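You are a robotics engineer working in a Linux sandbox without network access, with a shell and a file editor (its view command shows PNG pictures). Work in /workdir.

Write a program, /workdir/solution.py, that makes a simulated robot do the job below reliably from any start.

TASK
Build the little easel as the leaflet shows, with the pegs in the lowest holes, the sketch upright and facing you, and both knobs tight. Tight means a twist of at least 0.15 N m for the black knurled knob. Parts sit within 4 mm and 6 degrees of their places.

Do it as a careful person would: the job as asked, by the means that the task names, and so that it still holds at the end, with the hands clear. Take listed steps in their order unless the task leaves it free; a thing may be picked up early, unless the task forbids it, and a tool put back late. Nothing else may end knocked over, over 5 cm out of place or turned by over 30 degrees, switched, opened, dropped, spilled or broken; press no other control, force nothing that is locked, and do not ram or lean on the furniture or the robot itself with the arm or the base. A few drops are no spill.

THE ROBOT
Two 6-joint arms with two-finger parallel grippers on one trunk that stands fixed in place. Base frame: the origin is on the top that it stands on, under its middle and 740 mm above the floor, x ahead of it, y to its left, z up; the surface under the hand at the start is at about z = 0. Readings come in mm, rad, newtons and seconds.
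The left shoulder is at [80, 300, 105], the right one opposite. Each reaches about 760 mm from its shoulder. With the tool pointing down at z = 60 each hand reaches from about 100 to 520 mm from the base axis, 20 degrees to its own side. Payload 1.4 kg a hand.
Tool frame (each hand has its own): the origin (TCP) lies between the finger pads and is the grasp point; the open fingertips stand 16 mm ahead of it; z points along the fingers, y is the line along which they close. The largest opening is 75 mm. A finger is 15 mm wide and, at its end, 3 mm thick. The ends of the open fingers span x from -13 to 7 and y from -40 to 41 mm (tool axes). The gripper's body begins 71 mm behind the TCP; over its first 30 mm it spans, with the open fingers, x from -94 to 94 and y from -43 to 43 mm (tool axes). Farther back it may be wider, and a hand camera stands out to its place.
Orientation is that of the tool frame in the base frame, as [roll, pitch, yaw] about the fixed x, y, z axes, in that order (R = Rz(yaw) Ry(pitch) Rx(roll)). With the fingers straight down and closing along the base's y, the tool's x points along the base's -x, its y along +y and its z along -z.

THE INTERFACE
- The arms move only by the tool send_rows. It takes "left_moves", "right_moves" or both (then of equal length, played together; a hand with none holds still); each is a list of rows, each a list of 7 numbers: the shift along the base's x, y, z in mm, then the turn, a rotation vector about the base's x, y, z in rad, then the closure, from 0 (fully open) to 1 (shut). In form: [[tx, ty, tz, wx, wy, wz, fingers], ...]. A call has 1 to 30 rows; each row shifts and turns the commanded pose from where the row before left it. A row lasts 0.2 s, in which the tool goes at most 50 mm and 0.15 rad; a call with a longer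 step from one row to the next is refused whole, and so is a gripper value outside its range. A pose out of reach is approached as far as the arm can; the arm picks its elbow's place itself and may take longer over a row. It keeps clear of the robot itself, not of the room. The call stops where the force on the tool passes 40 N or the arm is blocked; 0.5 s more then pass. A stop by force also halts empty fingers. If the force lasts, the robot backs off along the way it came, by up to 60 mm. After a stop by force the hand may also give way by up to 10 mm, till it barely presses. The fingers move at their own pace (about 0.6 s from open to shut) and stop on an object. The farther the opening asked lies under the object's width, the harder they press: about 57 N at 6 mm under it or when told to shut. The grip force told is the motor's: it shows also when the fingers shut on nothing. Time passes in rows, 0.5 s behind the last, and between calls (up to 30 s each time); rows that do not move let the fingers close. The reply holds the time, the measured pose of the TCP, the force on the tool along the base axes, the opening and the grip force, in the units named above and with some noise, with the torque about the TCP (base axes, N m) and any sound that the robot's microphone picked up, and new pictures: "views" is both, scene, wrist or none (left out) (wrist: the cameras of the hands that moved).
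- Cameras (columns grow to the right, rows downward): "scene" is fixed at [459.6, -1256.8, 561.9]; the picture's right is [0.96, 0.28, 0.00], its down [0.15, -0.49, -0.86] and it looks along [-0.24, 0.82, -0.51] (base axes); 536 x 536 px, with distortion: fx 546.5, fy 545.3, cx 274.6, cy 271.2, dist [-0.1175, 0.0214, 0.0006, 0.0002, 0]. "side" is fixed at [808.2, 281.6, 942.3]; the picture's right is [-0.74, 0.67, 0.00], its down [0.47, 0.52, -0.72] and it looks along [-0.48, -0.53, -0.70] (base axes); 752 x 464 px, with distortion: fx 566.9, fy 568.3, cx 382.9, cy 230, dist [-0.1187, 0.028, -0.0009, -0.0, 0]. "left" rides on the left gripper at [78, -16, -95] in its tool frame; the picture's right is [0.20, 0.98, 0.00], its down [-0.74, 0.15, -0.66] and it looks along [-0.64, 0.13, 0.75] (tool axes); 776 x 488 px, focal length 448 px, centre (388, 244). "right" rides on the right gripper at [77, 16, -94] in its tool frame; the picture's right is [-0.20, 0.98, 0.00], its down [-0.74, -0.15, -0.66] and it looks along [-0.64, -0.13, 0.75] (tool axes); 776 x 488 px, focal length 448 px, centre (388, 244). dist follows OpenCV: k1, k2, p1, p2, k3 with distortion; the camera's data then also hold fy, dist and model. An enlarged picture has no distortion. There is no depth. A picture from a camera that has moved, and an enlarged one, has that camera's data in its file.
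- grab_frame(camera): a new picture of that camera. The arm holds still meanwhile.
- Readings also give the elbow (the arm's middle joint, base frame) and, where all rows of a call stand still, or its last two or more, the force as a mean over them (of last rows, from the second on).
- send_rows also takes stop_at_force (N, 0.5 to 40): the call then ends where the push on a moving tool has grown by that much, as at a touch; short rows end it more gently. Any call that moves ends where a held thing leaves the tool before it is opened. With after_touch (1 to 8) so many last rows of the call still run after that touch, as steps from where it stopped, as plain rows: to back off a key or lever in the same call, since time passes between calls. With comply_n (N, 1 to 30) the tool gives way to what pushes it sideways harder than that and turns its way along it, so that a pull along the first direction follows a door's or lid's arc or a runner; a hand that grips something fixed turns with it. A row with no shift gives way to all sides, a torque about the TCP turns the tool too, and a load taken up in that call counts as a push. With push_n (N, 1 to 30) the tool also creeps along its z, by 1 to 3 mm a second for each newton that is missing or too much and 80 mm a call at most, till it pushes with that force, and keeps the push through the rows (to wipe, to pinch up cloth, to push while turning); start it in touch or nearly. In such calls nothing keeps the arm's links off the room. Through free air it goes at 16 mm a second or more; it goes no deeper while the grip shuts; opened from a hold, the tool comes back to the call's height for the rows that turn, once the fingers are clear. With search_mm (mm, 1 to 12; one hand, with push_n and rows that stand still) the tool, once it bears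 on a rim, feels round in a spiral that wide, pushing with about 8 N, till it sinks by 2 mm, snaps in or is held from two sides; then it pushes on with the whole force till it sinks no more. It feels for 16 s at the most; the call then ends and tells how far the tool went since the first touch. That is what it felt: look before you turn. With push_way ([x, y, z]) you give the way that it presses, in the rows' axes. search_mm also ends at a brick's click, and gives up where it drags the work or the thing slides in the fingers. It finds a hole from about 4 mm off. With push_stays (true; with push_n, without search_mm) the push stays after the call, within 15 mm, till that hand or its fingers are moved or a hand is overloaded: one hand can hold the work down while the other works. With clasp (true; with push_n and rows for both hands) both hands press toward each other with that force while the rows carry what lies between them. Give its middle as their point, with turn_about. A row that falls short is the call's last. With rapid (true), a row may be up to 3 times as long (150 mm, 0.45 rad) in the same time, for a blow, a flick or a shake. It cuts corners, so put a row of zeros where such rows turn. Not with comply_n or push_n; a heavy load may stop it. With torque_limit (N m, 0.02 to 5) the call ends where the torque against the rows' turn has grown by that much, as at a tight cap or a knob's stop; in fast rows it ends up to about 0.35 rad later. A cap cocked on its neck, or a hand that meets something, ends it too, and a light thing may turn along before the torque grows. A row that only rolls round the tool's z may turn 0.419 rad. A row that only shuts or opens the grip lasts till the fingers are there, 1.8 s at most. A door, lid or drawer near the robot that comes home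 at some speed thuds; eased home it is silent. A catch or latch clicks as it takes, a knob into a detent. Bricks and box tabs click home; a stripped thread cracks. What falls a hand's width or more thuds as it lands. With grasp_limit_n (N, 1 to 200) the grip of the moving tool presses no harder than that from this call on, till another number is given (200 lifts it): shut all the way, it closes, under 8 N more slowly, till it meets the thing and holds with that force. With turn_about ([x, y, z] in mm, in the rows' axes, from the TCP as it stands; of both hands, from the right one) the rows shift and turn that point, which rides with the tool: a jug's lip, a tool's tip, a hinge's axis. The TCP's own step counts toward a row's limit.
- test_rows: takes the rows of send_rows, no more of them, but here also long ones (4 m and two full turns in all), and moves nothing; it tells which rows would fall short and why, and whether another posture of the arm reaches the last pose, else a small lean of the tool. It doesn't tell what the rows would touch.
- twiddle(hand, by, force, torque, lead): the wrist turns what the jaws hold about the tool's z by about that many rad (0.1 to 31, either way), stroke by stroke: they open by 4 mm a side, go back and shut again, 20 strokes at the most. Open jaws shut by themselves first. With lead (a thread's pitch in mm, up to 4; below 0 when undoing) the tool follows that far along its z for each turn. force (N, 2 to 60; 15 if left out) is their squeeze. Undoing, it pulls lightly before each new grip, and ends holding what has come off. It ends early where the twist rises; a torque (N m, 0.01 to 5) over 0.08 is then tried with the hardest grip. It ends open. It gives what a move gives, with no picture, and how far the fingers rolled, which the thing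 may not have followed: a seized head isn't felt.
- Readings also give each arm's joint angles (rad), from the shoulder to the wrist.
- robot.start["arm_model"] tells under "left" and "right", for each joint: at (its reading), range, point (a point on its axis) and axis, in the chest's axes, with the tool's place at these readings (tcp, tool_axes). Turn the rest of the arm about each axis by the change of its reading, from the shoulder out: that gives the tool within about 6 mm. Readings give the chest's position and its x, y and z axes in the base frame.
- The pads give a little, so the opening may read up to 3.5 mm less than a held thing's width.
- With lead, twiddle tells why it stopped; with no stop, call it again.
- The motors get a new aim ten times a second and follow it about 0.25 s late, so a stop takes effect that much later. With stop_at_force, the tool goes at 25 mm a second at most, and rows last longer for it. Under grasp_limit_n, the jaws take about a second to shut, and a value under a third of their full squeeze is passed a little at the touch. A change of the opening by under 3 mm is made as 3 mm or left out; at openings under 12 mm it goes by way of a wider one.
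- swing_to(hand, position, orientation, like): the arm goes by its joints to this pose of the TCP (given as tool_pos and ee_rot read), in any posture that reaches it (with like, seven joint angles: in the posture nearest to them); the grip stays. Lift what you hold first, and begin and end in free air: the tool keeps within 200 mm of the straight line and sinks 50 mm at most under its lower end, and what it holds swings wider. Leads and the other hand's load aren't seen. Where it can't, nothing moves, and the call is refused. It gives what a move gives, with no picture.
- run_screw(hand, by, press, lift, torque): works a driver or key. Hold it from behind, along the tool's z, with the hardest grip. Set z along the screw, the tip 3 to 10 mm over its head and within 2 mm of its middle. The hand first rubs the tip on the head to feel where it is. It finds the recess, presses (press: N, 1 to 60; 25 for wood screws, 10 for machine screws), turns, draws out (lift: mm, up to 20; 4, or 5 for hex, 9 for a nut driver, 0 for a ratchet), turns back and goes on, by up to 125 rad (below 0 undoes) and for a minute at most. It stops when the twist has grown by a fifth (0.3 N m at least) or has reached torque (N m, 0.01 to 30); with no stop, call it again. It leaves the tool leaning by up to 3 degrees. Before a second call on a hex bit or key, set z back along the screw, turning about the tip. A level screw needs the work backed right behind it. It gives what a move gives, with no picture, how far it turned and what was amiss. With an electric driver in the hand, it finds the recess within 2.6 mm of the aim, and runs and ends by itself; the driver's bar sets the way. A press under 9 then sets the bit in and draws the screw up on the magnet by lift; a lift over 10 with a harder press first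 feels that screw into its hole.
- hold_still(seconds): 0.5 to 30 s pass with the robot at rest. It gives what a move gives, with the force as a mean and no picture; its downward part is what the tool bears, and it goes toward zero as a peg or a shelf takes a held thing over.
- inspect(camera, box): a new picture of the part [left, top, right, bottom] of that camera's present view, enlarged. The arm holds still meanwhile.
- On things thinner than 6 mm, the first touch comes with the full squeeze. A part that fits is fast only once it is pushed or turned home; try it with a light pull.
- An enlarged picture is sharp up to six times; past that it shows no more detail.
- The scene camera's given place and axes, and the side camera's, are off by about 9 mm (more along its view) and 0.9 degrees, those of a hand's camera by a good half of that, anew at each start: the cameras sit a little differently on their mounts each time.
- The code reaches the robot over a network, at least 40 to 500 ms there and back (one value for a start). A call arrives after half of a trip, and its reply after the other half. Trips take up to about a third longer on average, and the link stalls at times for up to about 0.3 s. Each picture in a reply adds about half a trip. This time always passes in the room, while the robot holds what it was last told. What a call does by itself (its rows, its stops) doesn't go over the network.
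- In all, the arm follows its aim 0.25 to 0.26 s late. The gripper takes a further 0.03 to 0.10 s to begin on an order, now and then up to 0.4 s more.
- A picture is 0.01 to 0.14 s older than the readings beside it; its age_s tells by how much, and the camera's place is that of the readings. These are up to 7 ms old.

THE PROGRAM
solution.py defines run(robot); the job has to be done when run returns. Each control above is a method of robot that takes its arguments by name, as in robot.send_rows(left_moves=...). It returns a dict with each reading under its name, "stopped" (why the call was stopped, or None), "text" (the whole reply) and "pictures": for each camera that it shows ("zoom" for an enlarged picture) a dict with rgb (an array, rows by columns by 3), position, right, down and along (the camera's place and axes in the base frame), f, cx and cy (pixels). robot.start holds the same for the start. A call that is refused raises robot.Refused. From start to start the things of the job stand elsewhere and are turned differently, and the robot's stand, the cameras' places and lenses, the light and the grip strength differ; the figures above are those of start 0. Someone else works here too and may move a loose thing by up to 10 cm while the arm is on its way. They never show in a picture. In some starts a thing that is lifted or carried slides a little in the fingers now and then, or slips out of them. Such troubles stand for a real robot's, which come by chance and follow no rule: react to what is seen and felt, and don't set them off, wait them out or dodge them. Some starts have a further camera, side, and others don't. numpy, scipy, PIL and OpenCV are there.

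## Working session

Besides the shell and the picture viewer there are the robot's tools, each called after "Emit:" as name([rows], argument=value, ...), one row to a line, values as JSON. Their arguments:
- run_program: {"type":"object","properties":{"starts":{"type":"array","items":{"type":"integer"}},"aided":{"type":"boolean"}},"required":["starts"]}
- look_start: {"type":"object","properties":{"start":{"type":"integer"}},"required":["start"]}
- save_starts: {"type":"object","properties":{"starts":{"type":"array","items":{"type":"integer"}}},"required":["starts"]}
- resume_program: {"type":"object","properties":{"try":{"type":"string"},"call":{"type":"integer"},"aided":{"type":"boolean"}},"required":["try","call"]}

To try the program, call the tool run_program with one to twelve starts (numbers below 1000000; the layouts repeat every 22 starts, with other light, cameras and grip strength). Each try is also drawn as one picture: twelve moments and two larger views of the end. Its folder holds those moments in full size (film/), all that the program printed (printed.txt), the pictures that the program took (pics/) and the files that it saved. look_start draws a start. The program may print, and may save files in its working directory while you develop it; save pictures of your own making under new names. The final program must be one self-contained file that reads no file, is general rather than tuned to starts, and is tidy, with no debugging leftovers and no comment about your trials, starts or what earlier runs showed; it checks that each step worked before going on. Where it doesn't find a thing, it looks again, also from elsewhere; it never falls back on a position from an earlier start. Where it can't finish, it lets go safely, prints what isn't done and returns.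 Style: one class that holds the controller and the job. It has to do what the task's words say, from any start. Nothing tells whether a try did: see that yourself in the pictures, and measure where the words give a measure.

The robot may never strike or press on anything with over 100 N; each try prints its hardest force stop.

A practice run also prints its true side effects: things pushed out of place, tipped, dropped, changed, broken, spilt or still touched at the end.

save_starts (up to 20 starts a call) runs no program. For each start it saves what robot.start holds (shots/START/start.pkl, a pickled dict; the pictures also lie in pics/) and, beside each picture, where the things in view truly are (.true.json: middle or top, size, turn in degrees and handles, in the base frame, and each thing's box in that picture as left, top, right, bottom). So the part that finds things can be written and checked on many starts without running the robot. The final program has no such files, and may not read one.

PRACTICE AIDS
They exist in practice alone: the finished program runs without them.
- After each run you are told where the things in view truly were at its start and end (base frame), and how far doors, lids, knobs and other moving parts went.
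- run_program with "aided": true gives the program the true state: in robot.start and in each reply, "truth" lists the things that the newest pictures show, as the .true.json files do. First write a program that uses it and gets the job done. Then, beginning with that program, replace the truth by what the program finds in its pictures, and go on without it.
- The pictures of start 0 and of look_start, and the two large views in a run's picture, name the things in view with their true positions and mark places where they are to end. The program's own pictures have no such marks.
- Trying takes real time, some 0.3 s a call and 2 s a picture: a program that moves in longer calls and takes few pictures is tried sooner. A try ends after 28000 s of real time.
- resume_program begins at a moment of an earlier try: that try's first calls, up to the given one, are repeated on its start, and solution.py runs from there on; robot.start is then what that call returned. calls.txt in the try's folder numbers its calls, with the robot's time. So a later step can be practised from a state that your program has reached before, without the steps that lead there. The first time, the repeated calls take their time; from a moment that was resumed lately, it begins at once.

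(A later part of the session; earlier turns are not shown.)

```bash
cd /workdir; cat things.py; sed -n 1,260p core.py
```

```text
from collections import namedtuple
from arm import *

# ---------------------------------------------------------------- the kit
# Each part has its origin under its middle or between its holes, x to the easel's front and z up;
# a brace has it under its tall side, and a peg at its tip, with z toward its head.

POSTS = (-60, 60)


def bar(x0, x1, half, height, hole):
    holes = [opening(hole(y), 2, z, facing) for y in POSTS for z, facing in ((height, 1), (0, -1))]
    return shape(box(x0, x1, -half, half, 0, height), *holes)


def front(body):
    return body | {"edges": [edge for edge in body["edges"] if max(edge[2][0], edge[3][0]) > 0.5]}


def square(half):
    return lambda y: rectangle(-half, half, y - half, y + half)


SHAPES = {
    "plinth": shape(box(-70, 83, -100, 100, 2, 28), opening(rectangle(37.8, 74, -76, 76), 2, 28, 1, 0),
                    *[opening(square(9.2)(y), 2, 28, 1, skip=(3,)) for y in POSTS],
                    *[opening(rectangle(-60.5, -9.2, y - 4.3, y + 4.3), 2, 28, 1, skip=(1,)) for y in POSTS]),
    "trough": shape(prism([(-17, -72), (-14, -75), (14, -75), (17, -72), (17, 72), (14, 75), (-14, 75), (-17, 72)],
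                          2, 0, 16)),
    "upright": shape(box(-9, 9, -9, 9, 0, 210), rod(0, 0, 3, 210, 231.5, (False, False)), rod(0, 0, 2.2, 231.5, 234, (False, True)),
                     *[opening(circle(0, z, 4.15, 8), 0, 9 * f, f) for z in (65.5, 110.5, 155.5) for f in (1, -1)]),
    "brace": shape(prism([(0, 0), (0, 46), (-14, 46), (-50, 14), (-50, 0)], 1, -4, 4)),
    "peg": shape(rod(0, 0, 2.55, 0, 1.7, (True, False)), rod(0, 0, 4, 1.7, 30.9, (False, False)),
                 rod(0, 0, 9, 30.9, 53.5, (True, False)), rod(0, 0, 7.45, 53.5, 55, (False, True))),
    "ledge": shape(bar(-16, 35, 95, 24, square(9.6)), opening(rectangle(15.5, 22.5, -66, 66), 2, 24, 1)),
    "sketch": shape(box(-3, 3, -65, 65, 0, 100)),
    "clamp": bar(-16, 32, 85, 20, square(10)),
    "rail": bar(-13, 13, 85, 14, lambda y: circle(0, y, 4.2, 8)),
    "knob": shape(rod(0, 0, 14.8, 4.1, 16), rod(0, 0, 6.8, 0, 4.1, (True, False)), opening(circle(0, 0, 3.1, 8), 2, 16, 1)),
    "holder": shape(box(-15, 95, -85, 85, 0, 20)),
    "leaflet": shape(front(prism([(96.5, 0), (-55, 265), (-96.5, 0)], 1, -210, 210))),
}
WIRES = {name: wire(model) for name, model in SHAPES.items()}
STOWED = {"sketch": shift(0, 0, 6), "brace 1": shift(85, -65, 8), "brace 2": shift(85, -20, 8),
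          "peg 1": shift(65, 22, 3), "peg 2": shift(65, 66, 3)}
LYING = shift(117, 0, 9) @ turn(Y, -90)
PARTS = ["holder", "plinth", "leaflet", "ledge", "clamp", "upright 1", "upright 2", "rail", "trough", "knob 1", "knob 2",
         *STOWED]
# Warmth and lightness, each from and to, counted from the table's.
TINTS = dict.fromkeys(SHAPES, (0.55, 3, -0.35, 3)) | {
    "clamp": (0.5, 3, -3, 0.25), "peg": (0.5, 3, -3, 3), "trough": (0.1, 0.55, -0.35, 3), "knob": (0.1, 0.6, -3, -0.05),
    "holder": (0.22, 0.75, -0.3, 3), "leaflet": (0.2, 3, -0.2, 3), "table": (-3, 0.17, -3, 3)}
TABLE = (-425, 320)  # from the wall to the front edge, along the holder's x
WALL = corners(TABLE[0] - 200, TABLE[0], -1500, 900, 0, 900)
UNSEEN = shift(300, 0, -5000)
WHOLE = {"plinth": 0.4, "holder": 0.6, "leaflet": 0.4, "upright": 0.97}  # how much of a thing tells it from others
SEEN = 0.55  # the share of a thing's edges that a picture has to show


def kind(name):
    return name.split()[0]


def room_doubt(name, T, mm, degrees):
    """The covariance of a part's pose T, from deviations along the room's axes and about the part's middle."""
    A = adjoint(inv(T) @ frame(apply(T, WIRES[kind(name)]).mean(0))) * spread(mm, degrees)
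    return A @ A.T


def grasp(point, down, across, lean):
    """The tool's pose on a part. A lean above 0 lifts the camera, one below 0 lowers it."""
    z = rot(np.radians(lean) * across) @ down
    return frame(point, np.c_[cross(across, z), across, z])


def tipped(point, down, across, lean):
    """A grasp that has the fingertips' deepest corner level with this point, and their middle over it."""
    return grasp(point - down * 5.7 * abs(np.sin(np.radians(lean))), down, across, lean) @ shift(1, 0, -16)


def alike(name):
    """The turns that do not change a part's shape."""
    count = {"trough": 2, "upright": 2, "rail": 2, "peg": 24, "knob": 24}.get(kind(name), 1)
    return np.array([turn(Z, 360 * i / count) for i in range(count)])


WAYS = (1, -1)
WIDTHS = {"plinth": 35.7, "trough": 34, "upright": 18, "brace": 8, "peg": 18, "ledge": 51, "sketch": 6, "clamp": 48,
          "rail": 26, "knob": 30}
# Grasps as (cost, the tool's pose on the part).
GRASPS = {
    "trough": [(abs(y) / 30 + abs(lean) / 30, tipped((0, y, 9), -Z, X, lean)) for y in (0, -20, 20) for lean in (0, -10, 10, -20)],
    "upright": [((z - 50) / 40 + abs(lean + 30) / 25, tipped(z * Z + 5.5 * down, down, cross(down, Z), lean))
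                for z in (50, 65, 80, 100) for down in (X, Y) for lean in (-36, -30, -24, -16, -8, 0)],
    "brace": [(abs(x + 17) / 10 + abs(z - 16) / 10, tipped((x, 0, z), -Z, way * Y, lean))
              for x in (-13, -17, -21) for z in (16, 20) for way in WAYS for lean in range(-56, 30, 4)],
    "peg": [(abs(lean) / 60, tipped((0, lean / 14, 36), -Z, X, lean))
            for lean in (-45, -40, -35, -25, -15, 0, 15, 25, 35, 40, 45)],
    "sketch": [(abs(y) / 60 + abs(lean) / 90, tipped((0, y, 74), -Z, way * X, lean))
               for y in range(-45, 46, 15) for way in WAYS for lean in range(-50, 31, 10)],
    "knob": [(abs(lean + 39) / 10, tipped((0, lean / 14, 5), -Z, X, lean)) for lean in (-39, -33, -27)],
}
for name, x, z in (("ledge", 9.5, 5), ("clamp", 8, 4), ("rail", 0, 3)):
    GRASPS[name] = [(abs(y) / 25 + abs(lean) / 40, tipped((x, y, z), -Z, way * X, lean))
                    for y in (0, -10, 10, -20, 20) for way in WAYS for lean in range(-45, 15, 5)]
GRASPS["ledge"] += [(y / 20 - 3, tipped((9.5, way * y, z), -Z, way * X, lean))
                    for y in (76, 80, 84) for z in (3, 6) for way in WAYS for lean in (-44, -47, -50)]
TWISTS = [tipped((0, lean / 14, 5), -Z, X, lean) for lean in (-36, -42, -48, -55, -62)]
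# Grasps by which the growing easel is slid over the table: the width held, the spare opening, the grasps.
HANDLES = {
    "plinth": (35.7, 4.5, [(abs(lean + 10) / 20, tipped((-28, side * 82.2, 21), -Z, way * Y, lean))
                           for side in WAYS for way in WAYS for lean in (0, -10, -20)]),
    "upright": (18, 14, [(z / 40 + abs(lean - 25) / 25, tipped(z * Z + 8 * down, down, cross(Z, down), lean))
                         for z, lean in ((75, 20), (75, 28), (75, 34), (90, 28), (90, 38), (100, 45), (112, 48))
                         for down in (Y, X, -X)]),
}
# Pushes that swivel the finished easel clockwise: the point, the way, and the point about which it then turns.
SHOVES = [((83, -82, 14), -X, (6, 88, 0)), ((66, 100, 14), -Y, (-114, 0, 0)),
          ((-70, 82, 14), X, (6, -88, 0)), ((-54, -100, 14), Y, (126, 0, 0))]
SEATS = {"trough": shift(55.7, 0, 23), "ledge": shift(z=78), "sketch": shift(19, 0, 87), "clamp": shift(z=178),
         "rail": shift(z=214.5)}
for number, y in enumerate(POSTS, 1):
    SEATS |= {f"upright {number}": shift(0, y, 4), f"brace {number}": shift(-9.5, y, 16),
              f"peg {number}": shift(-21, y, 69.5) @ turn(Y, 90), f"knob {number}": shift(0, y, 235)}
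HOSTS = dict.fromkeys(SEATS, "plinth") | {"peg 1": "upright 1", "peg 2": "upright 2", "sketch": "ledge",
                                          "knob 1": "rail", "knob 2": "rail"}
BARS = {"ledge": (12, 0.4), "clamp": (10, 0.7), "rail": (7, 0.8)}  # their holes' middle height and play
# How far, in mm and degrees, a touch may shift a part in its seat.
LOOSENESS = {"upright": (0.7, 2), "ledge": ([3, 3, 4], 2), "clamp": ([7, 7, 4], 2), "rail": ([8, 8, 1], [1, 2, 2]),
             "sketch": ([0.7, 2, 3], [1, 4, 1]), "knob": ([1, 1, 0.5], 1)}
THREAD = 6.5  # how far a knob goes down from where it first rests on its stud, by 1 mm a turn
ORDER = ["trough", "upright 1", "upright 2", "brace 1", "brace 2", "peg 1", "peg 2", "ledge", "sketch", "clamp", "rail",
         "knob 2", "knob 1"]
KNOBS = ORDER[-2:]
# The parts that are fitted with the easel's front at one angle to the arm.
STAGES = [(ORDER[:1], 0), (ORDER[1:5], -66), (ORDER[5:], -108)]

# A part goes in with one corner ahead, slides till that corner bears, and then is set straight.
# entry: its height over the seat at the first touch; clear: how much higher it has to come in;
# corner: the leading one; tilt: about x and y; dip: how far the corner then sinks; slide: from where to where;
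# stroke: how far it is pushed between two looks; rise: how much later a second hole meets its post;
# sides: the signs of x that may lead.
Lead = namedtuple("Lead", "entry clear corner tilt dip slide stroke rise sides", defaults=(0, WAYS))
LEADS = {"trough": Lead(5, 0, (17, 75), (1.2, 6), 3, (-2, 2), 10),
         "upright": Lead(24, 0, (9, 9), (4, 4), 1.3, (-1.8, 2), 20, 0, (1,)),
         "brace": Lead(12, 0, (0, 4), (8, 1.5), 1.2, (-2.2, 1.5), 12, 0, (1,)),
         "peg": Lead(30, 0, (2, 2), (3, 3), 0.8, (-1, 1.2), 13),
         "ledge": Lead(136, 24, (9, 69), (4, 4), 1.3, (1.8, -6), 45, 8.4),
         "sketch": Lead(15, 0, (3, 65), (1.5, 8), 0.9, (-1.8, 1.8), 10, 0, (1,)),
         "clamp": Lead(36, 24, (9, 69), (4, 4), 1.3, (1.5, -6), 20, 8.4),
         "rail": Lead(24, 0, (2, 62), (2.5, 5), 0.5, (1, -5), 20, 5.2),
         "knob": Lead(3, 0, (2, 2), (0, 0), 1, (-1.5, 1.5), 6)}


def depth_of(lead):
    """How far a part is led in before it is pushed home."""
    return min(lead.entry, lead.rise + min(8, lead.stroke / 2))


def lead_in(name, sides):
    """How a part finds its way in: poses seen from its seat, each with how far it is pressed on, and at which point."""
    lead = LEADS[kind(name)]
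    (start, end), steps = lead.slide, []
    corner = np.r_[np.multiply(sides, lead.corner), 0]
    for level, point in ((0, corner), (lead.rise, corner * [1, -1, 1]))[:1 + (lead.rise > 0)]:
        touch = -level - lead.dip
        steps += [(start, 4 - level, 1, 0, point), (start, touch, 1, 0, point), (start, touch, 1, 2, point),
                  (end, touch, 1, 2.5, point), (end, touch - 1.5, 1, 2, point)]
    deep = depth_of(lead)
    steps += [(end / 2, 1 - deep, 0, 1.5, point), (0, -deep, 0, 1.5 * (deep == lead.entry), point)]
    tilt = np.radians([-sides[1] * lead.tilt[0], sides[0] * lead.tilt[1], 0])
    return [(shift(*np.multiply(sides, aside), lead.entry + height) @ about(corner, frame(R=rot(share * tilt))), depth, point)
            for aside, height, share, depth, point in steps]
from things import *


class Setback(Exception):
    """A step did not go as it should."""


class Failure(Exception):
    """The job cannot be finished."""


class Core:
    def __init__(self, robot):
        self.robot = robot
        self.random = np.random.default_rng(1)
        self.closure = 0.0
        self.note(robot.start)
        self.aim = self.reading
        names = PARTS + ["scene", "side", "right", "zero", "flex", "play"]
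        self.slot = {name: slice(6 * i, 6 * i + 6) for i, name in enumerate(names)}
        self.cover = np.zeros((6 * len(names),) * 2)
        self.parent, self.local = {"hand": None}, {}
        pictures = robot.start["pictures"]
        self.mount = inv(self.reading) @ camera_pose(pictures["right"])
        self.believe("zero", None, np.zeros(6), np.radians([1.5] * 3 + [2.2] * 3))
        self.believe("flex", None, FLEX.copy(), np.radians([0.01, 0.06, 0.08, 0.25, 0.25, 0.3]))
        self.believe("play", None, np.zeros(6), PLAY)
        self.believe("right", "hand", self.mount, spread(5, 0.6))
        self.lens = {name: {key: value for key, value in picture.items() if key != "rgb"} | {"size": picture["rgb"].shape}
                     for name, picture in pictures.items()}
        self.fixed = [name for name in ("scene", "side") if name in pictures]
        for name in self.fixed:
            self.believe(name, None, camera_pose(pictures[name]), spread([8, 8, 14], 0.9))
        self.lenience = 0.0
        self.lost = {name: None for name in PARTS if name not in STOWED}
        for name in PARTS:
            self.believe(name, "holder" if name in STOWED else None, STOWED.get(name, UNSEEN), spread([0.5, 0.5, 0.2], 1))

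    # ------------------------------------------------------------ what is where
    # One Kalman filter holds the arm's errors, the cameras' places and every part's pose on its parent.

    def note(self, reply):
        self.reading = frame(reply["right_tool_pos"], Rotation.from_euler("xyz", reply["right_ee_rot"]).as_matrix())
        self.width = max(reply["right_gripper_width"], 0.0)
        return reply

    def believe(self, name, parent, value, doubt):
        """Starts an estimate afresh, with deviations or a covariance for its doubt."""
        slot = self.slot[name]
        self.parent[name], self.local[name] = parent, value
        self.cover[slot, :] = self.cover[:, slot] = 0
        self.cover[slot, slot] = np.diag(doubt ** 2) if doubt.ndim == 1 else doubt

    def lay(self, name, T, mm, degrees):
        """Starts afresh the estimate of a thing that lies on the table."""
        self.believe(name, None, T, room_doubt(name, T, [mm, mm, 0.3], [0.1, 0.1, degrees]))

    def loosen(self, name, share=1.0):
        """Adds to a thing's doubt a share of how it may have moved unnoticed: slipped, been pushed or settled."""
        parent, T = self.parent[name], self.local[name]
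        if parent == "hand":
            A = adjoint(inv(T)) * spread([4, 0.3, 4], [0.8, 6, 0.8])
            doubt = A @ A.T
        elif parent is None:
            doubt = room_doubt(name, T, [10, 10, 0.2], [0.1, 0.1, 5])
        else:
            doubt = np.diag(spread(*LOOSENESS.get(kind(name), ([0.7, 0.7, 3], 1.5))) ** 2)
        self.cover[self.slot[name], self.slot[name]] += share ** 2 * doubt

    def bend(self, q):
        """By how much the joints truly stand beyond their readings."""
        return self.local["zero"] + self.local["play"] + self.local["flex"] * burden(q)

    def angles(self):
        q = joints(self.reading)
        return q + self.bend(q)

    def track(self, name):
        """A thing's pose in the room, and how it changes with the filter's state."""
        T, J = np.eye(4), np.zeros((6, len(self.cover)))
        if name is None:
            return T, J
        if name == "hand":
            q = self.angles()
            F = chain(q)
            near = inv(F[6]) @ F[:6]
            axes = near[np.arange(6), :3, AXES]
            J[:, self.slot["zero"]] = J[:, self.slot["play"]] = np.c_[cross(near[:, :3, 3], axes), axes].T
            J[:, self.slot["flex"]] = J[:, self.slot["zero"]] * burden(q)
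            return F[6], J
        T, J = self.track(self.parent[name])
        J = adjoint(inv(self.local[name])) @ J
        J[:, self.slot[name]] += np.eye(6)
        return T @ self.local[name], J

    def pose(self, name):
        return self.track(name)[0]

    def relation(self, base, name):
        (A, JA), (B, JB) = self.track(base), self.track(name)
        T = inv(A) @ B
        return T, JB - adjoint(inv(T)) @ JA

    def attach(self, name, parent, alike=np.eye(4)):
        """From now on the thing rides with this parent; alike turns its axes in a way that its shape does not show."""
        A = np.eye(len(self.cover))
        T, J = self.relation(parent, name)
        self.parent[name], self.local[name], A[self.slot[name]] = parent, T @ alike, adjoint(inv(alike)) @ J
        self.cover = A @ self.cover @ A.T

    def absorb(self, base, name, pose, info, pull=np.zeros(6)):
        """Takes in a measured pose of one thing seen from another."""
        applied = np.zeros(len(self.cover))
        for _ in range(3):
            T, H = self.relation(base, name)
            gain = self.cover @ H.T @ np.linalg.inv(np.eye(6) + info @ H @ self.cover @ H.T)
            step = gain @ (info @ (untwist(inv(T) @ pose) + H @ applied) + pull) - applied
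            applied += step
            for key, value in self.local.items():
                change = step[self.slot[key]]
                self.local[key] = value + change if value.ndim == 1 else value @ twist(change)
        self.cover = self.cover - gain @ info @ H @ self.cover
        self.cover = (self.cover + self.cover.T) / 2

    def shake(self, before):
        """After a move, the joints' small play no longer is what it was."""
        turned = np.degrees(np.abs(joints(before) - joints(self.reading)))
        keep = np.exp(-np.minimum(turned, 0.5) / 3 - turned / 20)
        slot = self.slot["play"]
        self.local["play"] = keep * self.local["play"]
        self.cover[slot, :] *= keep[:, None]
        self.cover[:, slot] *= keep
        self.cover[slot, slot] += np.diag((1 - keep ** 2) * PLAY ** 2)

    def known(self):
        return [name for name in PARTS if not any(self.rides(name, other) for other in self.lost)]

    def rides(self, name, carrier):
        return name is not None and (name == carrier or self.rides(self.parent[name], carrier))

    def load(self, carrier="hand"):
        """All that rides on a carrier, each thing after those that carry it."""
        riders = [name for name in PARTS if self.parent[name] == carrier]
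        return [carrier] * (carrier != "hand") + [name for rider in riders for name in self.load(rider)]

    def bearer(self, name):
        """The thing on the table or in the hand that carries this one, or the thing itself."""
        return name if self.parent[name] in (None, "hand") else self.bearer(self.parent[name])

    def assembly(self, names):
        """The shape of several things together, in the first one's frame."""
        return shape(SHAPES[kind(names[0])], *[placed(SHAPES[kind(name)], self.relation(names[0], name)[0]) for name in names[1:]])

    def outline(self, name):
        return apply(self.pose(name), WIRES[kind(name)])

    # ------------------------------------------------------------ seeing

    def screens(self, camera, skip):
        """The solids that may hide things from a camera, in the camera's frame."""
        F, eye = chain(self.angles()), inv(self.pose(camera))
        bodies = [(SHAPES[kind(name)]["solids"], self.pose(name)) for name in self.known() if name not in skip]
        bodies += [([planes], F[link] @ shift(y=side * self.width / 2)) for link, side, planes, _ in ARM[2 * (camera == "right"):]]
        return [planes for solids, T in bodies for planes in moved(solids, eye @ T)]

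    def picture(self, camera, points=None):
        """A view from that camera, enlarged round these points of the room where that shows more."""
        lens = self.lens[camera]
        size = np.array(lens["size"][1::-1], float)
        zoom = 1.0
        if points is not None:
            seen = apply(inv(self.pose(camera)), points)
            ray = (seen[:, :2] / np.maximum(seen[:, 2:], 1)).clip(-1, 1)
            ray *= 1 + (lens["dist"][0] if lens.get("dist") is not None else 0) * (ray ** 2).sum(1, keepdims=True)
            uv = (ray * lens["f"] + [lens["cx"], lens["cy"]]).clip(0, size)
            zoom = min(6.0, (size / (np.ptp(uv, axis=0) + 0.05 * lens["f"])).min(), seen[:, 2].mean() / lens["f"] / 0.2)
        if zoom < 1.3:
            picture = self.robot.grab_frame(camera=camera)["pictures"][camera]
        else:
            half = size / zoom / 2
            middle = np.clip((uv.min(0) + uv.max(0)) / 2, half, size - half)
            window = [int(round(value)) for value in np.r_[middle - half, middle + half]]
            picture = self.robot.inspect(camera=camera, box=window)["pictures"]["zoom"]
        view = make_view(picture) | {"camera": camera}
        if camera == "right":
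            self.reading = view["pose"] @ inv(self.mount)
        return view

    def match(self, view, names, model=None, hint=0):
        """Fits things, as one, to a view from where they are believed to be; the hint is what a glance has told."""
        T, H = self.relation(view["camera"], names[0])
        cover = np.linalg.inv(np.linalg.inv(1.5 * H @ self.cover @ H.T + np.diag(spread(0.2, 0.06) ** 2)) + hint)
        screens = [] if names == ["hand"] else self.screens(view["camera"], names)
        return fit(view, model or self.assembly(names), T, cover, screens)

    def accept(self, view, name, found, mm=0.15, degrees=0.1):
        """Takes in a fit, allowing for flaws of the model and the lens."""
        flaws, ray = np.diag(spread(mm, degrees) ** 2), inv(found["pose"])[:3, 3]
        flaws[:3, :3] += np.outer(ray, ray) * (0.2 / np.ptp(WIRES.get(kind(name), 100 * np.eye(3)), axis=0).max()) ** 2
        soften = np.linalg.inv(np.eye(6) + found["info"] @ flaws)
        self.absorb(view["camera"], name, found["pose"], soften @ found["info"], soften @ found["pull"])

    def orient(self, view):
        """Finds roughly how a view lies from all that it shows together, so that no thing is taken for its neighbour."""
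        eye = inv(self.pose(view["camera"]))
        names = [name for name in self.known() if not self.rides(name, "hand") and name != "leaflet"
                 and in_picture(view, pixels(view, apply(eye, self.outline(name)))).mean() > 0.25]
        if len(names) > 1:
            found = self.match(view, names)
            self.log("   orient", names, round(found["share"], 2), found["pieces"], round(found["odds"], 1))
            if found["share"] > 0.5 and found["pieces"] > 30:
                self.accept(view, names[0], found, 2.5, 0.6)

    def catch_up(self, view, name, found):
        """Seeks a thing that fits badly farther off, first alone and then with what carries it."""
        needed = max(0.7, found["share"] + (-0.02 if found["odds"] > 4 else 0.12))
        for thing, share in ((name, 1), (self.bearer(name), 2)):
            if thing != "holder":
                cover = self.cover.copy()
                self.loosen(thing, share)
                wider = self.match(view, self.load(thing))
                moved_by = max(gap(wider["pose"], self.relation(view["camera"], thing)[0]))
                if wider["pieces"] >= 14 and wider["share"] > needed and moved_by > 2 * (share - 1):
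                    self.log("   wider", thing, share, round(moved_by, 1))
                    if thing == name:
                        return wider
                    self.accept(view, thing, wider)
                    return self.match(view, [name])
                self.cover = cover
        return found

    def study(self, view, names):
        """Refines the named things from a view. Gives the share of its edges that each shows, unless it is hidden."""
        shares = {}
        for name in names:
            found = self.match(view, [name])
            if found["pieces"] >= 10 and (found["share"] < 0.8 or found["odds"] > 4):
                found = self.catch_up(view, name, found)
            self.trace(view, name, found)
            if found["pieces"] >= 10 or found["share"] > 0.8:
                shares[name] = found["share"] * (found["odds"] < 5.5)
                if shares[name] > SEEN:
                    self.accept(view, name, found)
        return shares

    def look(self, names, camera="right", points=None):
        return self.study(self.picture(camera, points), names)

    def hidden(self, view, name):
        """The pixels that the arm and the other known things cover."""
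        F, eye = chain(self.angles()), inv(self.pose(view["camera"]))
        clouds = [apply(eye, self.outline(other)) for other in self.known() if not self.rides(other, name)]
        clouds += [apply(eye @ F[link], points + Y * side * self.width / 2)
                   for link, side, _, points in ARM[2 * (view["camera"] == "right"):]]
        mask = np.zeros(view["rgb"].shape[:2], np.uint8)
        for points in clouds:
            if (points[:, 2] > 10).sum() > 2:
                cv2.fillConvexPoly(mask, cv2.convexHull(pixels(view, points[points[:, 2] > 10]).astype(np.int32)), 1)
        return mask > 0
```

```bash
cd /workdir; sed -n 260,520p core.py
```

```text
    def glance(self, view, name, rest):
        """The likeliest poses of a thing that rests on the table in this way, going by colour alone."""
        eye, hidden = inv(self.pose(view["camera"])), self.hidden(view, name)
        points = apply(rest, wire(SHAPES[kind(name)]["body"]))
        middle, cell = np.r_[(points.min(0) + points.max(0))[:2] / 2, 0], 4.0 if np.ptp(points) < 300 else 8.0
        table = np.moveaxis(np.mgrid[-200:820:cell, -1000:350:cell, 0:1], 0, 3)[:, :, 0]
        holder = self.pose("holder")
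        ahead, top = apply(inv(holder), table)[..., 0], min(points[:, 2].max(), 20)
        tint = np.dstack([tints(view["rgb"]), ~hidden]).astype(np.float32)
        high, low = (cv2.remap(tint, pixels(view, apply(eye, table + height * Z)).astype(np.float32), None, cv2.INTER_LINEAR)
                     for height in (top, 0))
        inside = likeness(high[..., :2], TINTS[kind(name)]) * high[..., 2]
        around = np.maximum(*(likeness(level[..., :2], TINTS["table"]) * level[..., 2] for level in (high, low)))
        near = cv2.blur(inside, (3, 3) if np.ptp(points, axis=0)[:2].min() < 40 else (11, 11))
        places = np.argwhere((near > 0.1) & (ahead > TABLE[0]) & (ahead < TABLE[1]))
        if not len(places):
            return
        score, headings = footprints(inside, around, places, (points - middle)[:, :2], heading(holder) + np.arange(-90, 90, 6), cell)
        places, whole, flip = table[tuple(places.T)], apply(rest, WIRES[kind(name)]), about(middle, turn(Z, 180))
        for _ in range(3):
            at = score.argmax()
            T = flat(*places[at, :2], headings[at]) @ frame(-middle)
            uv = pixels(view, apply(eye @ T, np.r_[whole, apply(flip, whole)]))
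            shown = (~hidden[tuple(uv[in_picture(view, uv)].astype(int).T[::-1])]).sum() / len(uv)
            self.log("   glance", name, places[at, :2], headings[at], score[at].round(2), round(shown, 2))
            fits = min(score[at] / max(shown, 0.3) + 0.4 * (name == "leaflet"), 1)
            if fits > 0.62 and shown > 0.35:
                yield T @ rest, inv(rest) @ flip @ rest, shown
            score[np.linalg.norm(places - places[at], axis=1) < 35] = 0

    def find(self, view, name):
        """Seeks a thing anywhere on the table in a view: by its colour, by its plain body, and then its way round.

        A sighting that leaves doubt is noted as the place where to look next."""
        before = self.cover.copy(), dict(self.local), dict(self.parent)
        names = self.load(name)
        for T, flip, shown in list(self.glance(view, name, LYING if kind(name) == "upright" else np.eye(4))):
            self.lay(name, T, 80, 30)
            found = self.match(view, names, SHAPES[kind(name)]["body"], np.linalg.inv(room_doubt(name, T, [5, 5, 30], [20, 20, 3])))
            self.log("   body", name, round(found["share"], 2), found["pieces"])
            if found["share"] > 0.6:
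                self.accept(view, name, found)
                shares = []
                for _ in range(2):
                    self.attach(name, None, flip)
                    shares.append(self.match(view, names)["share"])
                self.log("   ways", np.round(shares, 2), round(shown, 2))
                if (max(shares) > 0.9 - self.lenience and shown > WHOLE.get(kind(name), 0.85) - self.lenience
                        and (np.ptp(shares) > 0.08 or kind(name) in ("trough", "rail", "knob"))):
                    self.attach(name, None, flip if shares[0] > shares[1] else np.eye(4))
                    return self.study(view, [name]).get(name, 0) > SEEN
                if max(shares) > 0.72 and self.lost[name] is None:
                    self.lost[name] = self.outline(name).mean(0)
            self.cover, self.local, self.parent = before[0].copy(), dict(before[1]), dict(before[2])
        return False

    def see_fingers(self, view):
        found = self.match(view, ["hand"], finger_outline(self.width))
        if found["share"] > 0.7:
            self.accept(view, "hand", found)

    # ------------------------------------------------------------ keeping clear

    def obstacles(self, skip=(), placed=None):
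        """What the arm must keep clear of: (solids, lowest corner, highest corner) in the room's frame."""
        poses = {name: self.pose(name) for name in PARTS if not self.rides(name, "hand")} | (placed or {})
        bodies = [(moved(SHAPES[kind(name)]["solids"], T), apply(T, WIRES[kind(name)]))
                  for name, T in poses.items() if name not in skip]
        bodies += [([hull(points)], points) for points in [*ROBOT, apply(self.pose("holder"), WALL)]]
        return [(solids, points.min(0), points.max(0)) for solids, points in bodies]

    def slack(self, q):
        """How far in degrees the joints, and their readings, are from the nearest limit."""
        zero = self.local["zero"]
        return np.degrees(np.minimum(q - LIMITS[0] - zero.clip(0), LIMITS[1] - q + zero.clip(None, 0)).min(-1))

    def clearance(self, q, obstacles, width, carried=np.zeros((0, 3)), far=40.0):
        """For each set of joint angles, how near the arm and what it carries come to anything, in mm."""
        F = chain(np.atleast_2d(q))
        clouds = [(link, points + Y * side * width / 2) for link, side, _, points in ARM] + [(6, carried)]
        cloud = np.concatenate([points @ F[:, link, :3, :3].transpose(0, 2, 1) + F[:, link, None, :3, 3]
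                                for link, points in clouds], axis=1)
        room = np.minimum(cloud[..., 2], far)
        x, y, z = np.ascontiguousarray(cloud.reshape(-1, 3).T)
        for solids, low, high in obstacles:
            near = np.flatnonzero(np.abs(y - (low[1] + high[1]) / 2) < (high[1] - low[1]) / 2 + far)
            for values, i in ((z, 2), (x, 0)):
                near = near[np.abs(values[near] - (low[i] + high[i]) / 2) < (high[i] - low[i]) / 2 + far]
            for planes in solids if len(near) else ():
                distance = (planes[:, :3] @ cloud.reshape(-1, 3)[near].T - planes[:, 3:]).max(0)
                room.flat[near] = np.minimum(room.flat[near], distance)
        return room.min(1)

    def strain(self, poses, obstacles=None, width=0.0, cost=0.0):
        """A cost for each row of tool poses, which grows near joint limits and obstacles; inf where one is impossible."""
        q = joints(poses)
        free = self.slack(q).min(-1)
        cost = cost + np.where(free > 2.5, 0.12 * np.clip(14 - free, 0, None), np.inf)
        if obstacles is not None:
            room = np.full(len(cost), 12.0)
            for angles, opening in zip(q.transpose(1, 0, 2), np.broadcast_to(width, q.shape[1])):
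                index = np.flatnonzero(np.isfinite(cost) & (room > 1.5))
                for part in np.array_split(index, len(index) // 60 + 1) if len(index) else ():
                    room[part] = np.minimum(room[part], self.clearance(angles[part], obstacles, opening, far=12.0))
            cost = cost + np.where(room > 1.5, 5 / room.clip(1), np.inf)
        return cost

    def carried(self):
        return np.concatenate([np.zeros((0, 3))] + [apply(self.relation("hand", name)[0], WIRES[kind(name)])
                                                    for name in self.load()])

    def route(self, goal, margin):
        """Joint angles that lead to the goal's and keep clear of everything."""
        obstacles, carried = self.obstacles(), self.carried()
        width = max(self.width, 75 * (1 - self.closure))
        ends = np.array([self.angles(), goal])
        room = self.clearance(ends, obstacles, width, carried)
        lever = np.array([420, 400, 330, 230, 180, 110])

        def spare(q):
            away = np.linalg.norm((q[:, None] - ends) * lever, axis=2)
            needed = np.minimum(margin, (np.minimum(room - 1.5, 0.75 * room) + 0.12 * away).min(1))
            return self.clearance(q, obstacles, width, carried) - needed

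        def extend(a, b):
            """How far toward b the way from a is free."""
            q = np.linspace(a, b, int(np.linalg.norm((b - a) * lever) / 16) + 2)
            for first in range(1, len(q), 12):
                blocked = np.flatnonzero(spare(q[first:first + 12]) < 0)
                if len(blocked):
                    return q[max(first + blocked[0] - 2, 0)]
            return b

        T = chain(ends)[:, 6]
        targets = [joints(shift(z=up) @ T[end] @ shift(z=-back)) for up, back in ((40, 0), (0, 45), (70, 45)) for end in (0, 1)]
        trees, path = [[[ends[0]]], [[ends[1]]]], list(ends) if (extend(*ends) == goal).all() else None
        for attempt in range(0 if path else 700):
            margin = max(margin - 0.1 * (attempt > 80), 10)
            lift = self.random.normal(size=6) * [0.5, 0.7, 0.7, 1, 0.7, 1] - [0, 0.7, 0.7, 0.7, 0, 0]
            target = ends[0] + self.random.uniform() * (goal - ends[0]) + min(0.2 + attempt / 100, 0.8) * lift
            target = np.clip(targets[attempt] if attempt < len(targets) else target, LIMITS[0] + 0.1, LIMITS[1] - 0.1)
            for tree in (trees[attempt % 2], trees[1 - attempt % 2]):
                branch = min(tree, key=lambda branch: np.linalg.norm((branch[-1] - target) * lever))
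                target = extend(branch[-1], target)
                tree.append(branch + [target])
            if (trees[0][-1][-1] == trees[1][-1][-1]).all():
                path = trees[0][-1] + trees[1][-1][-2::-1]
                break
        if not path:
            raise Setback("the arm finds no free way")
        for attempt in range(30 if len(path) > 2 else 0):
            length = np.r_[0, np.linalg.norm(np.diff(path, axis=0) * lever, axis=1).cumsum()]
            places = length[np.sort(self.random.choice(len(path), 2, False))] if attempt % 3 else np.sort(self.random.uniform(0, length[-1], 2))
            a, b = np.array([np.interp(places, length, column) for column in np.transpose(path)]).T
            if np.linalg.norm((b - a) * lever) < np.ptp(places) - 8 and (extend(a, b) == b).all():
                path = [q for q, at in zip(path, length) if at < places[0]] + [a, b] + [q for q, at in zip(path, length) if at > places[1]]
        return path

    def viewpoint(self, points, toward, skip):
        """A pose of the tool from which its camera sees these points well, from about that direction."""
        count, middle = 3500, (points.min(0) + points.max(0)) / 2
        distance = 150 + 0.6 * np.ptp(points, axis=0).max()
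        back = 0.45 * self.random.normal(size=(count, 3))
        back += np.where(np.arange(count)[:, None] % 3, unit(toward), 0.6 * unit(STAND - middle) + Z)
        back /= np.linalg.norm(back, axis=1)[:, None]
        right = cross(self.random.normal(size=(count, 3)), back)
        right /= np.linalg.norm(right, axis=1)[:, None]
        C = np.tile(np.eye(4), (count, 1, 1))
        stretch = np.exp(self.random.uniform(-0.16, 0.65, count))
        C[:, :3] = np.stack([right, cross(right, back), -back, middle + back * distance * stretch[:, None]], axis=2)
        C = C @ turn(X, -9)
        q = joints(C @ inv(self.local["right"]))
        cost = (np.abs(q - self.angles()) @ [1.5, 1, 1, 0.7, 0.7, 0.5] * 0.12 + 2.5 * (1 - back @ unit(toward))
                + 0.8 * np.abs(np.log(stretch)) + np.where(self.slack(q) > 6, 0, np.inf))
        best, order = [], np.argsort(cost)[:np.isfinite(cost).sum()]
        for part in np.array_split(order, len(order) // 40 + 1):
            if len(best) < 24 and len(part):
                room = self.clearance(q[part], self.obstacles(), self.width, self.carried())
                cost[part] += 0.1 * (40 - room)
                best += list(part[room > 18])
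        if not best:
            raise Setback("the hand finds no place to look from")
        screens = [planes for solids, _, _ in self.obstacles(skip) for planes in solids]
        hidden = [behind(points[::len(points) // 60 + 1], C[i, :3, 3], screens, 1.0).mean() for i in best]
        return chain(q[best[np.argmin(cost[best] + 2 * np.array(hidden))]])[6]

    # ------------------------------------------------------------ moving
    # self.aim is what the tool's pose would read if nothing held the arm back.

    def as_read(self, T):
        """What the tool's pose reads when it truly is this one."""
        q = joints(T)
        return chain(q - self.bend(q))[6]

    def send(self, poses, pace, rest=2, **options):
        """Moves the aim through these poses, by no more than the pace in mm a row."""
        rows, before = [], self.reading
        for pose in poses:
            step = np.r_[pose[:3, 3] - self.aim[:3, 3], rotvec(pose @ inv(self.aim))]
            count = int(max(np.linalg.norm(step[:3]) / pace, np.linalg.norm(step[3:]) / min(0.14, pace / 150))) + 1
            rows += [[*map(float, step / count), self.closure]] * count
            self.aim = pose
        rows += [[0.0] * 6 + [self.closure]] * rest
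        for first in range(0, len(rows), 30):
            reply = self.note(self.robot.send_rows(right_moves=rows[first:first + 30], **options))
            if reply["stopped"]:
                self.aim = self.reading
                break
        self.shake(before)
        return reply

    def travel(self, T, margin=22.0):
        """Goes to a pose by a free way."""
        nodes = self.route(joints(T), margin)
        q = np.concatenate([np.linspace(a, b, 10) for a, b in zip(nodes, nodes[1:])])
        F = chain(q)[:, 6]
        length = np.r_[0, np.cumsum([max(np.multiply(gap(A, B), (1, 6))) for A, B in zip(F, F[1:])])]
        share = np.linspace(0, 1, int(length[-1] / (26 if self.load() else 36)) + 3)[1:]
        places = length[-1] * (share - np.sin(2 * np.pi * share) / 14)
        poses = [self.as_read(T) for T in chain(np.array([np.interp(places, length, column) for column in q.T]).T)[:, 6]]
        self.aim = self.reading
        stopped = self.send(poses, 48)["stopped"]
        if stopped:
            raise Setback(f"the arm was stopped on its way: {stopped}")

    def follow(self, poses, pace=15.0, **options):
        """Aims through these poses, whatever the tool may touch."""
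        return self.send([self.as_read(T) for T in poses], pace, **options)

    def go(self, T, pace=15.0):
        """Goes straight to a pose from where the tool hangs free."""
        self.aim = self.reading
        self.follow([T], pace)

    def settle(self, T, within, tries=2, point=(0, 0, 0)):
        """Corrects till a point of the tool is where it would be in this pose."""
        for _ in range(tries):
            now = self.pose("hand")
            if np.linalg.norm(apply(now, point) - apply(T, point)) < within and gap(now, T)[1] < within:
                break
            self.go(between(now, T, 0.75))
        self.aim = self.reading

    def relax(self):
        """Takes the aim back to where the tool is held, so that it does not spring away when it lets go."""
        if gap(self.aim, self.reading)[0] > 1.5:
            self.send([self.reading], 8, rest=0)

    def spread_to(self, width):
        """Sets the opening in mm that the fingers take during the next move."""
        self.closure = float(np.clip(1 - width / 75, 0, 1))

    def grip(self, width, force=200):
        """Opens or shuts to a width in mm, with no more than a force in N."""
        self.spread_to(width)
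        self.send([], 1, rest=1, grasp_limit_n=force)
        return self.width
```

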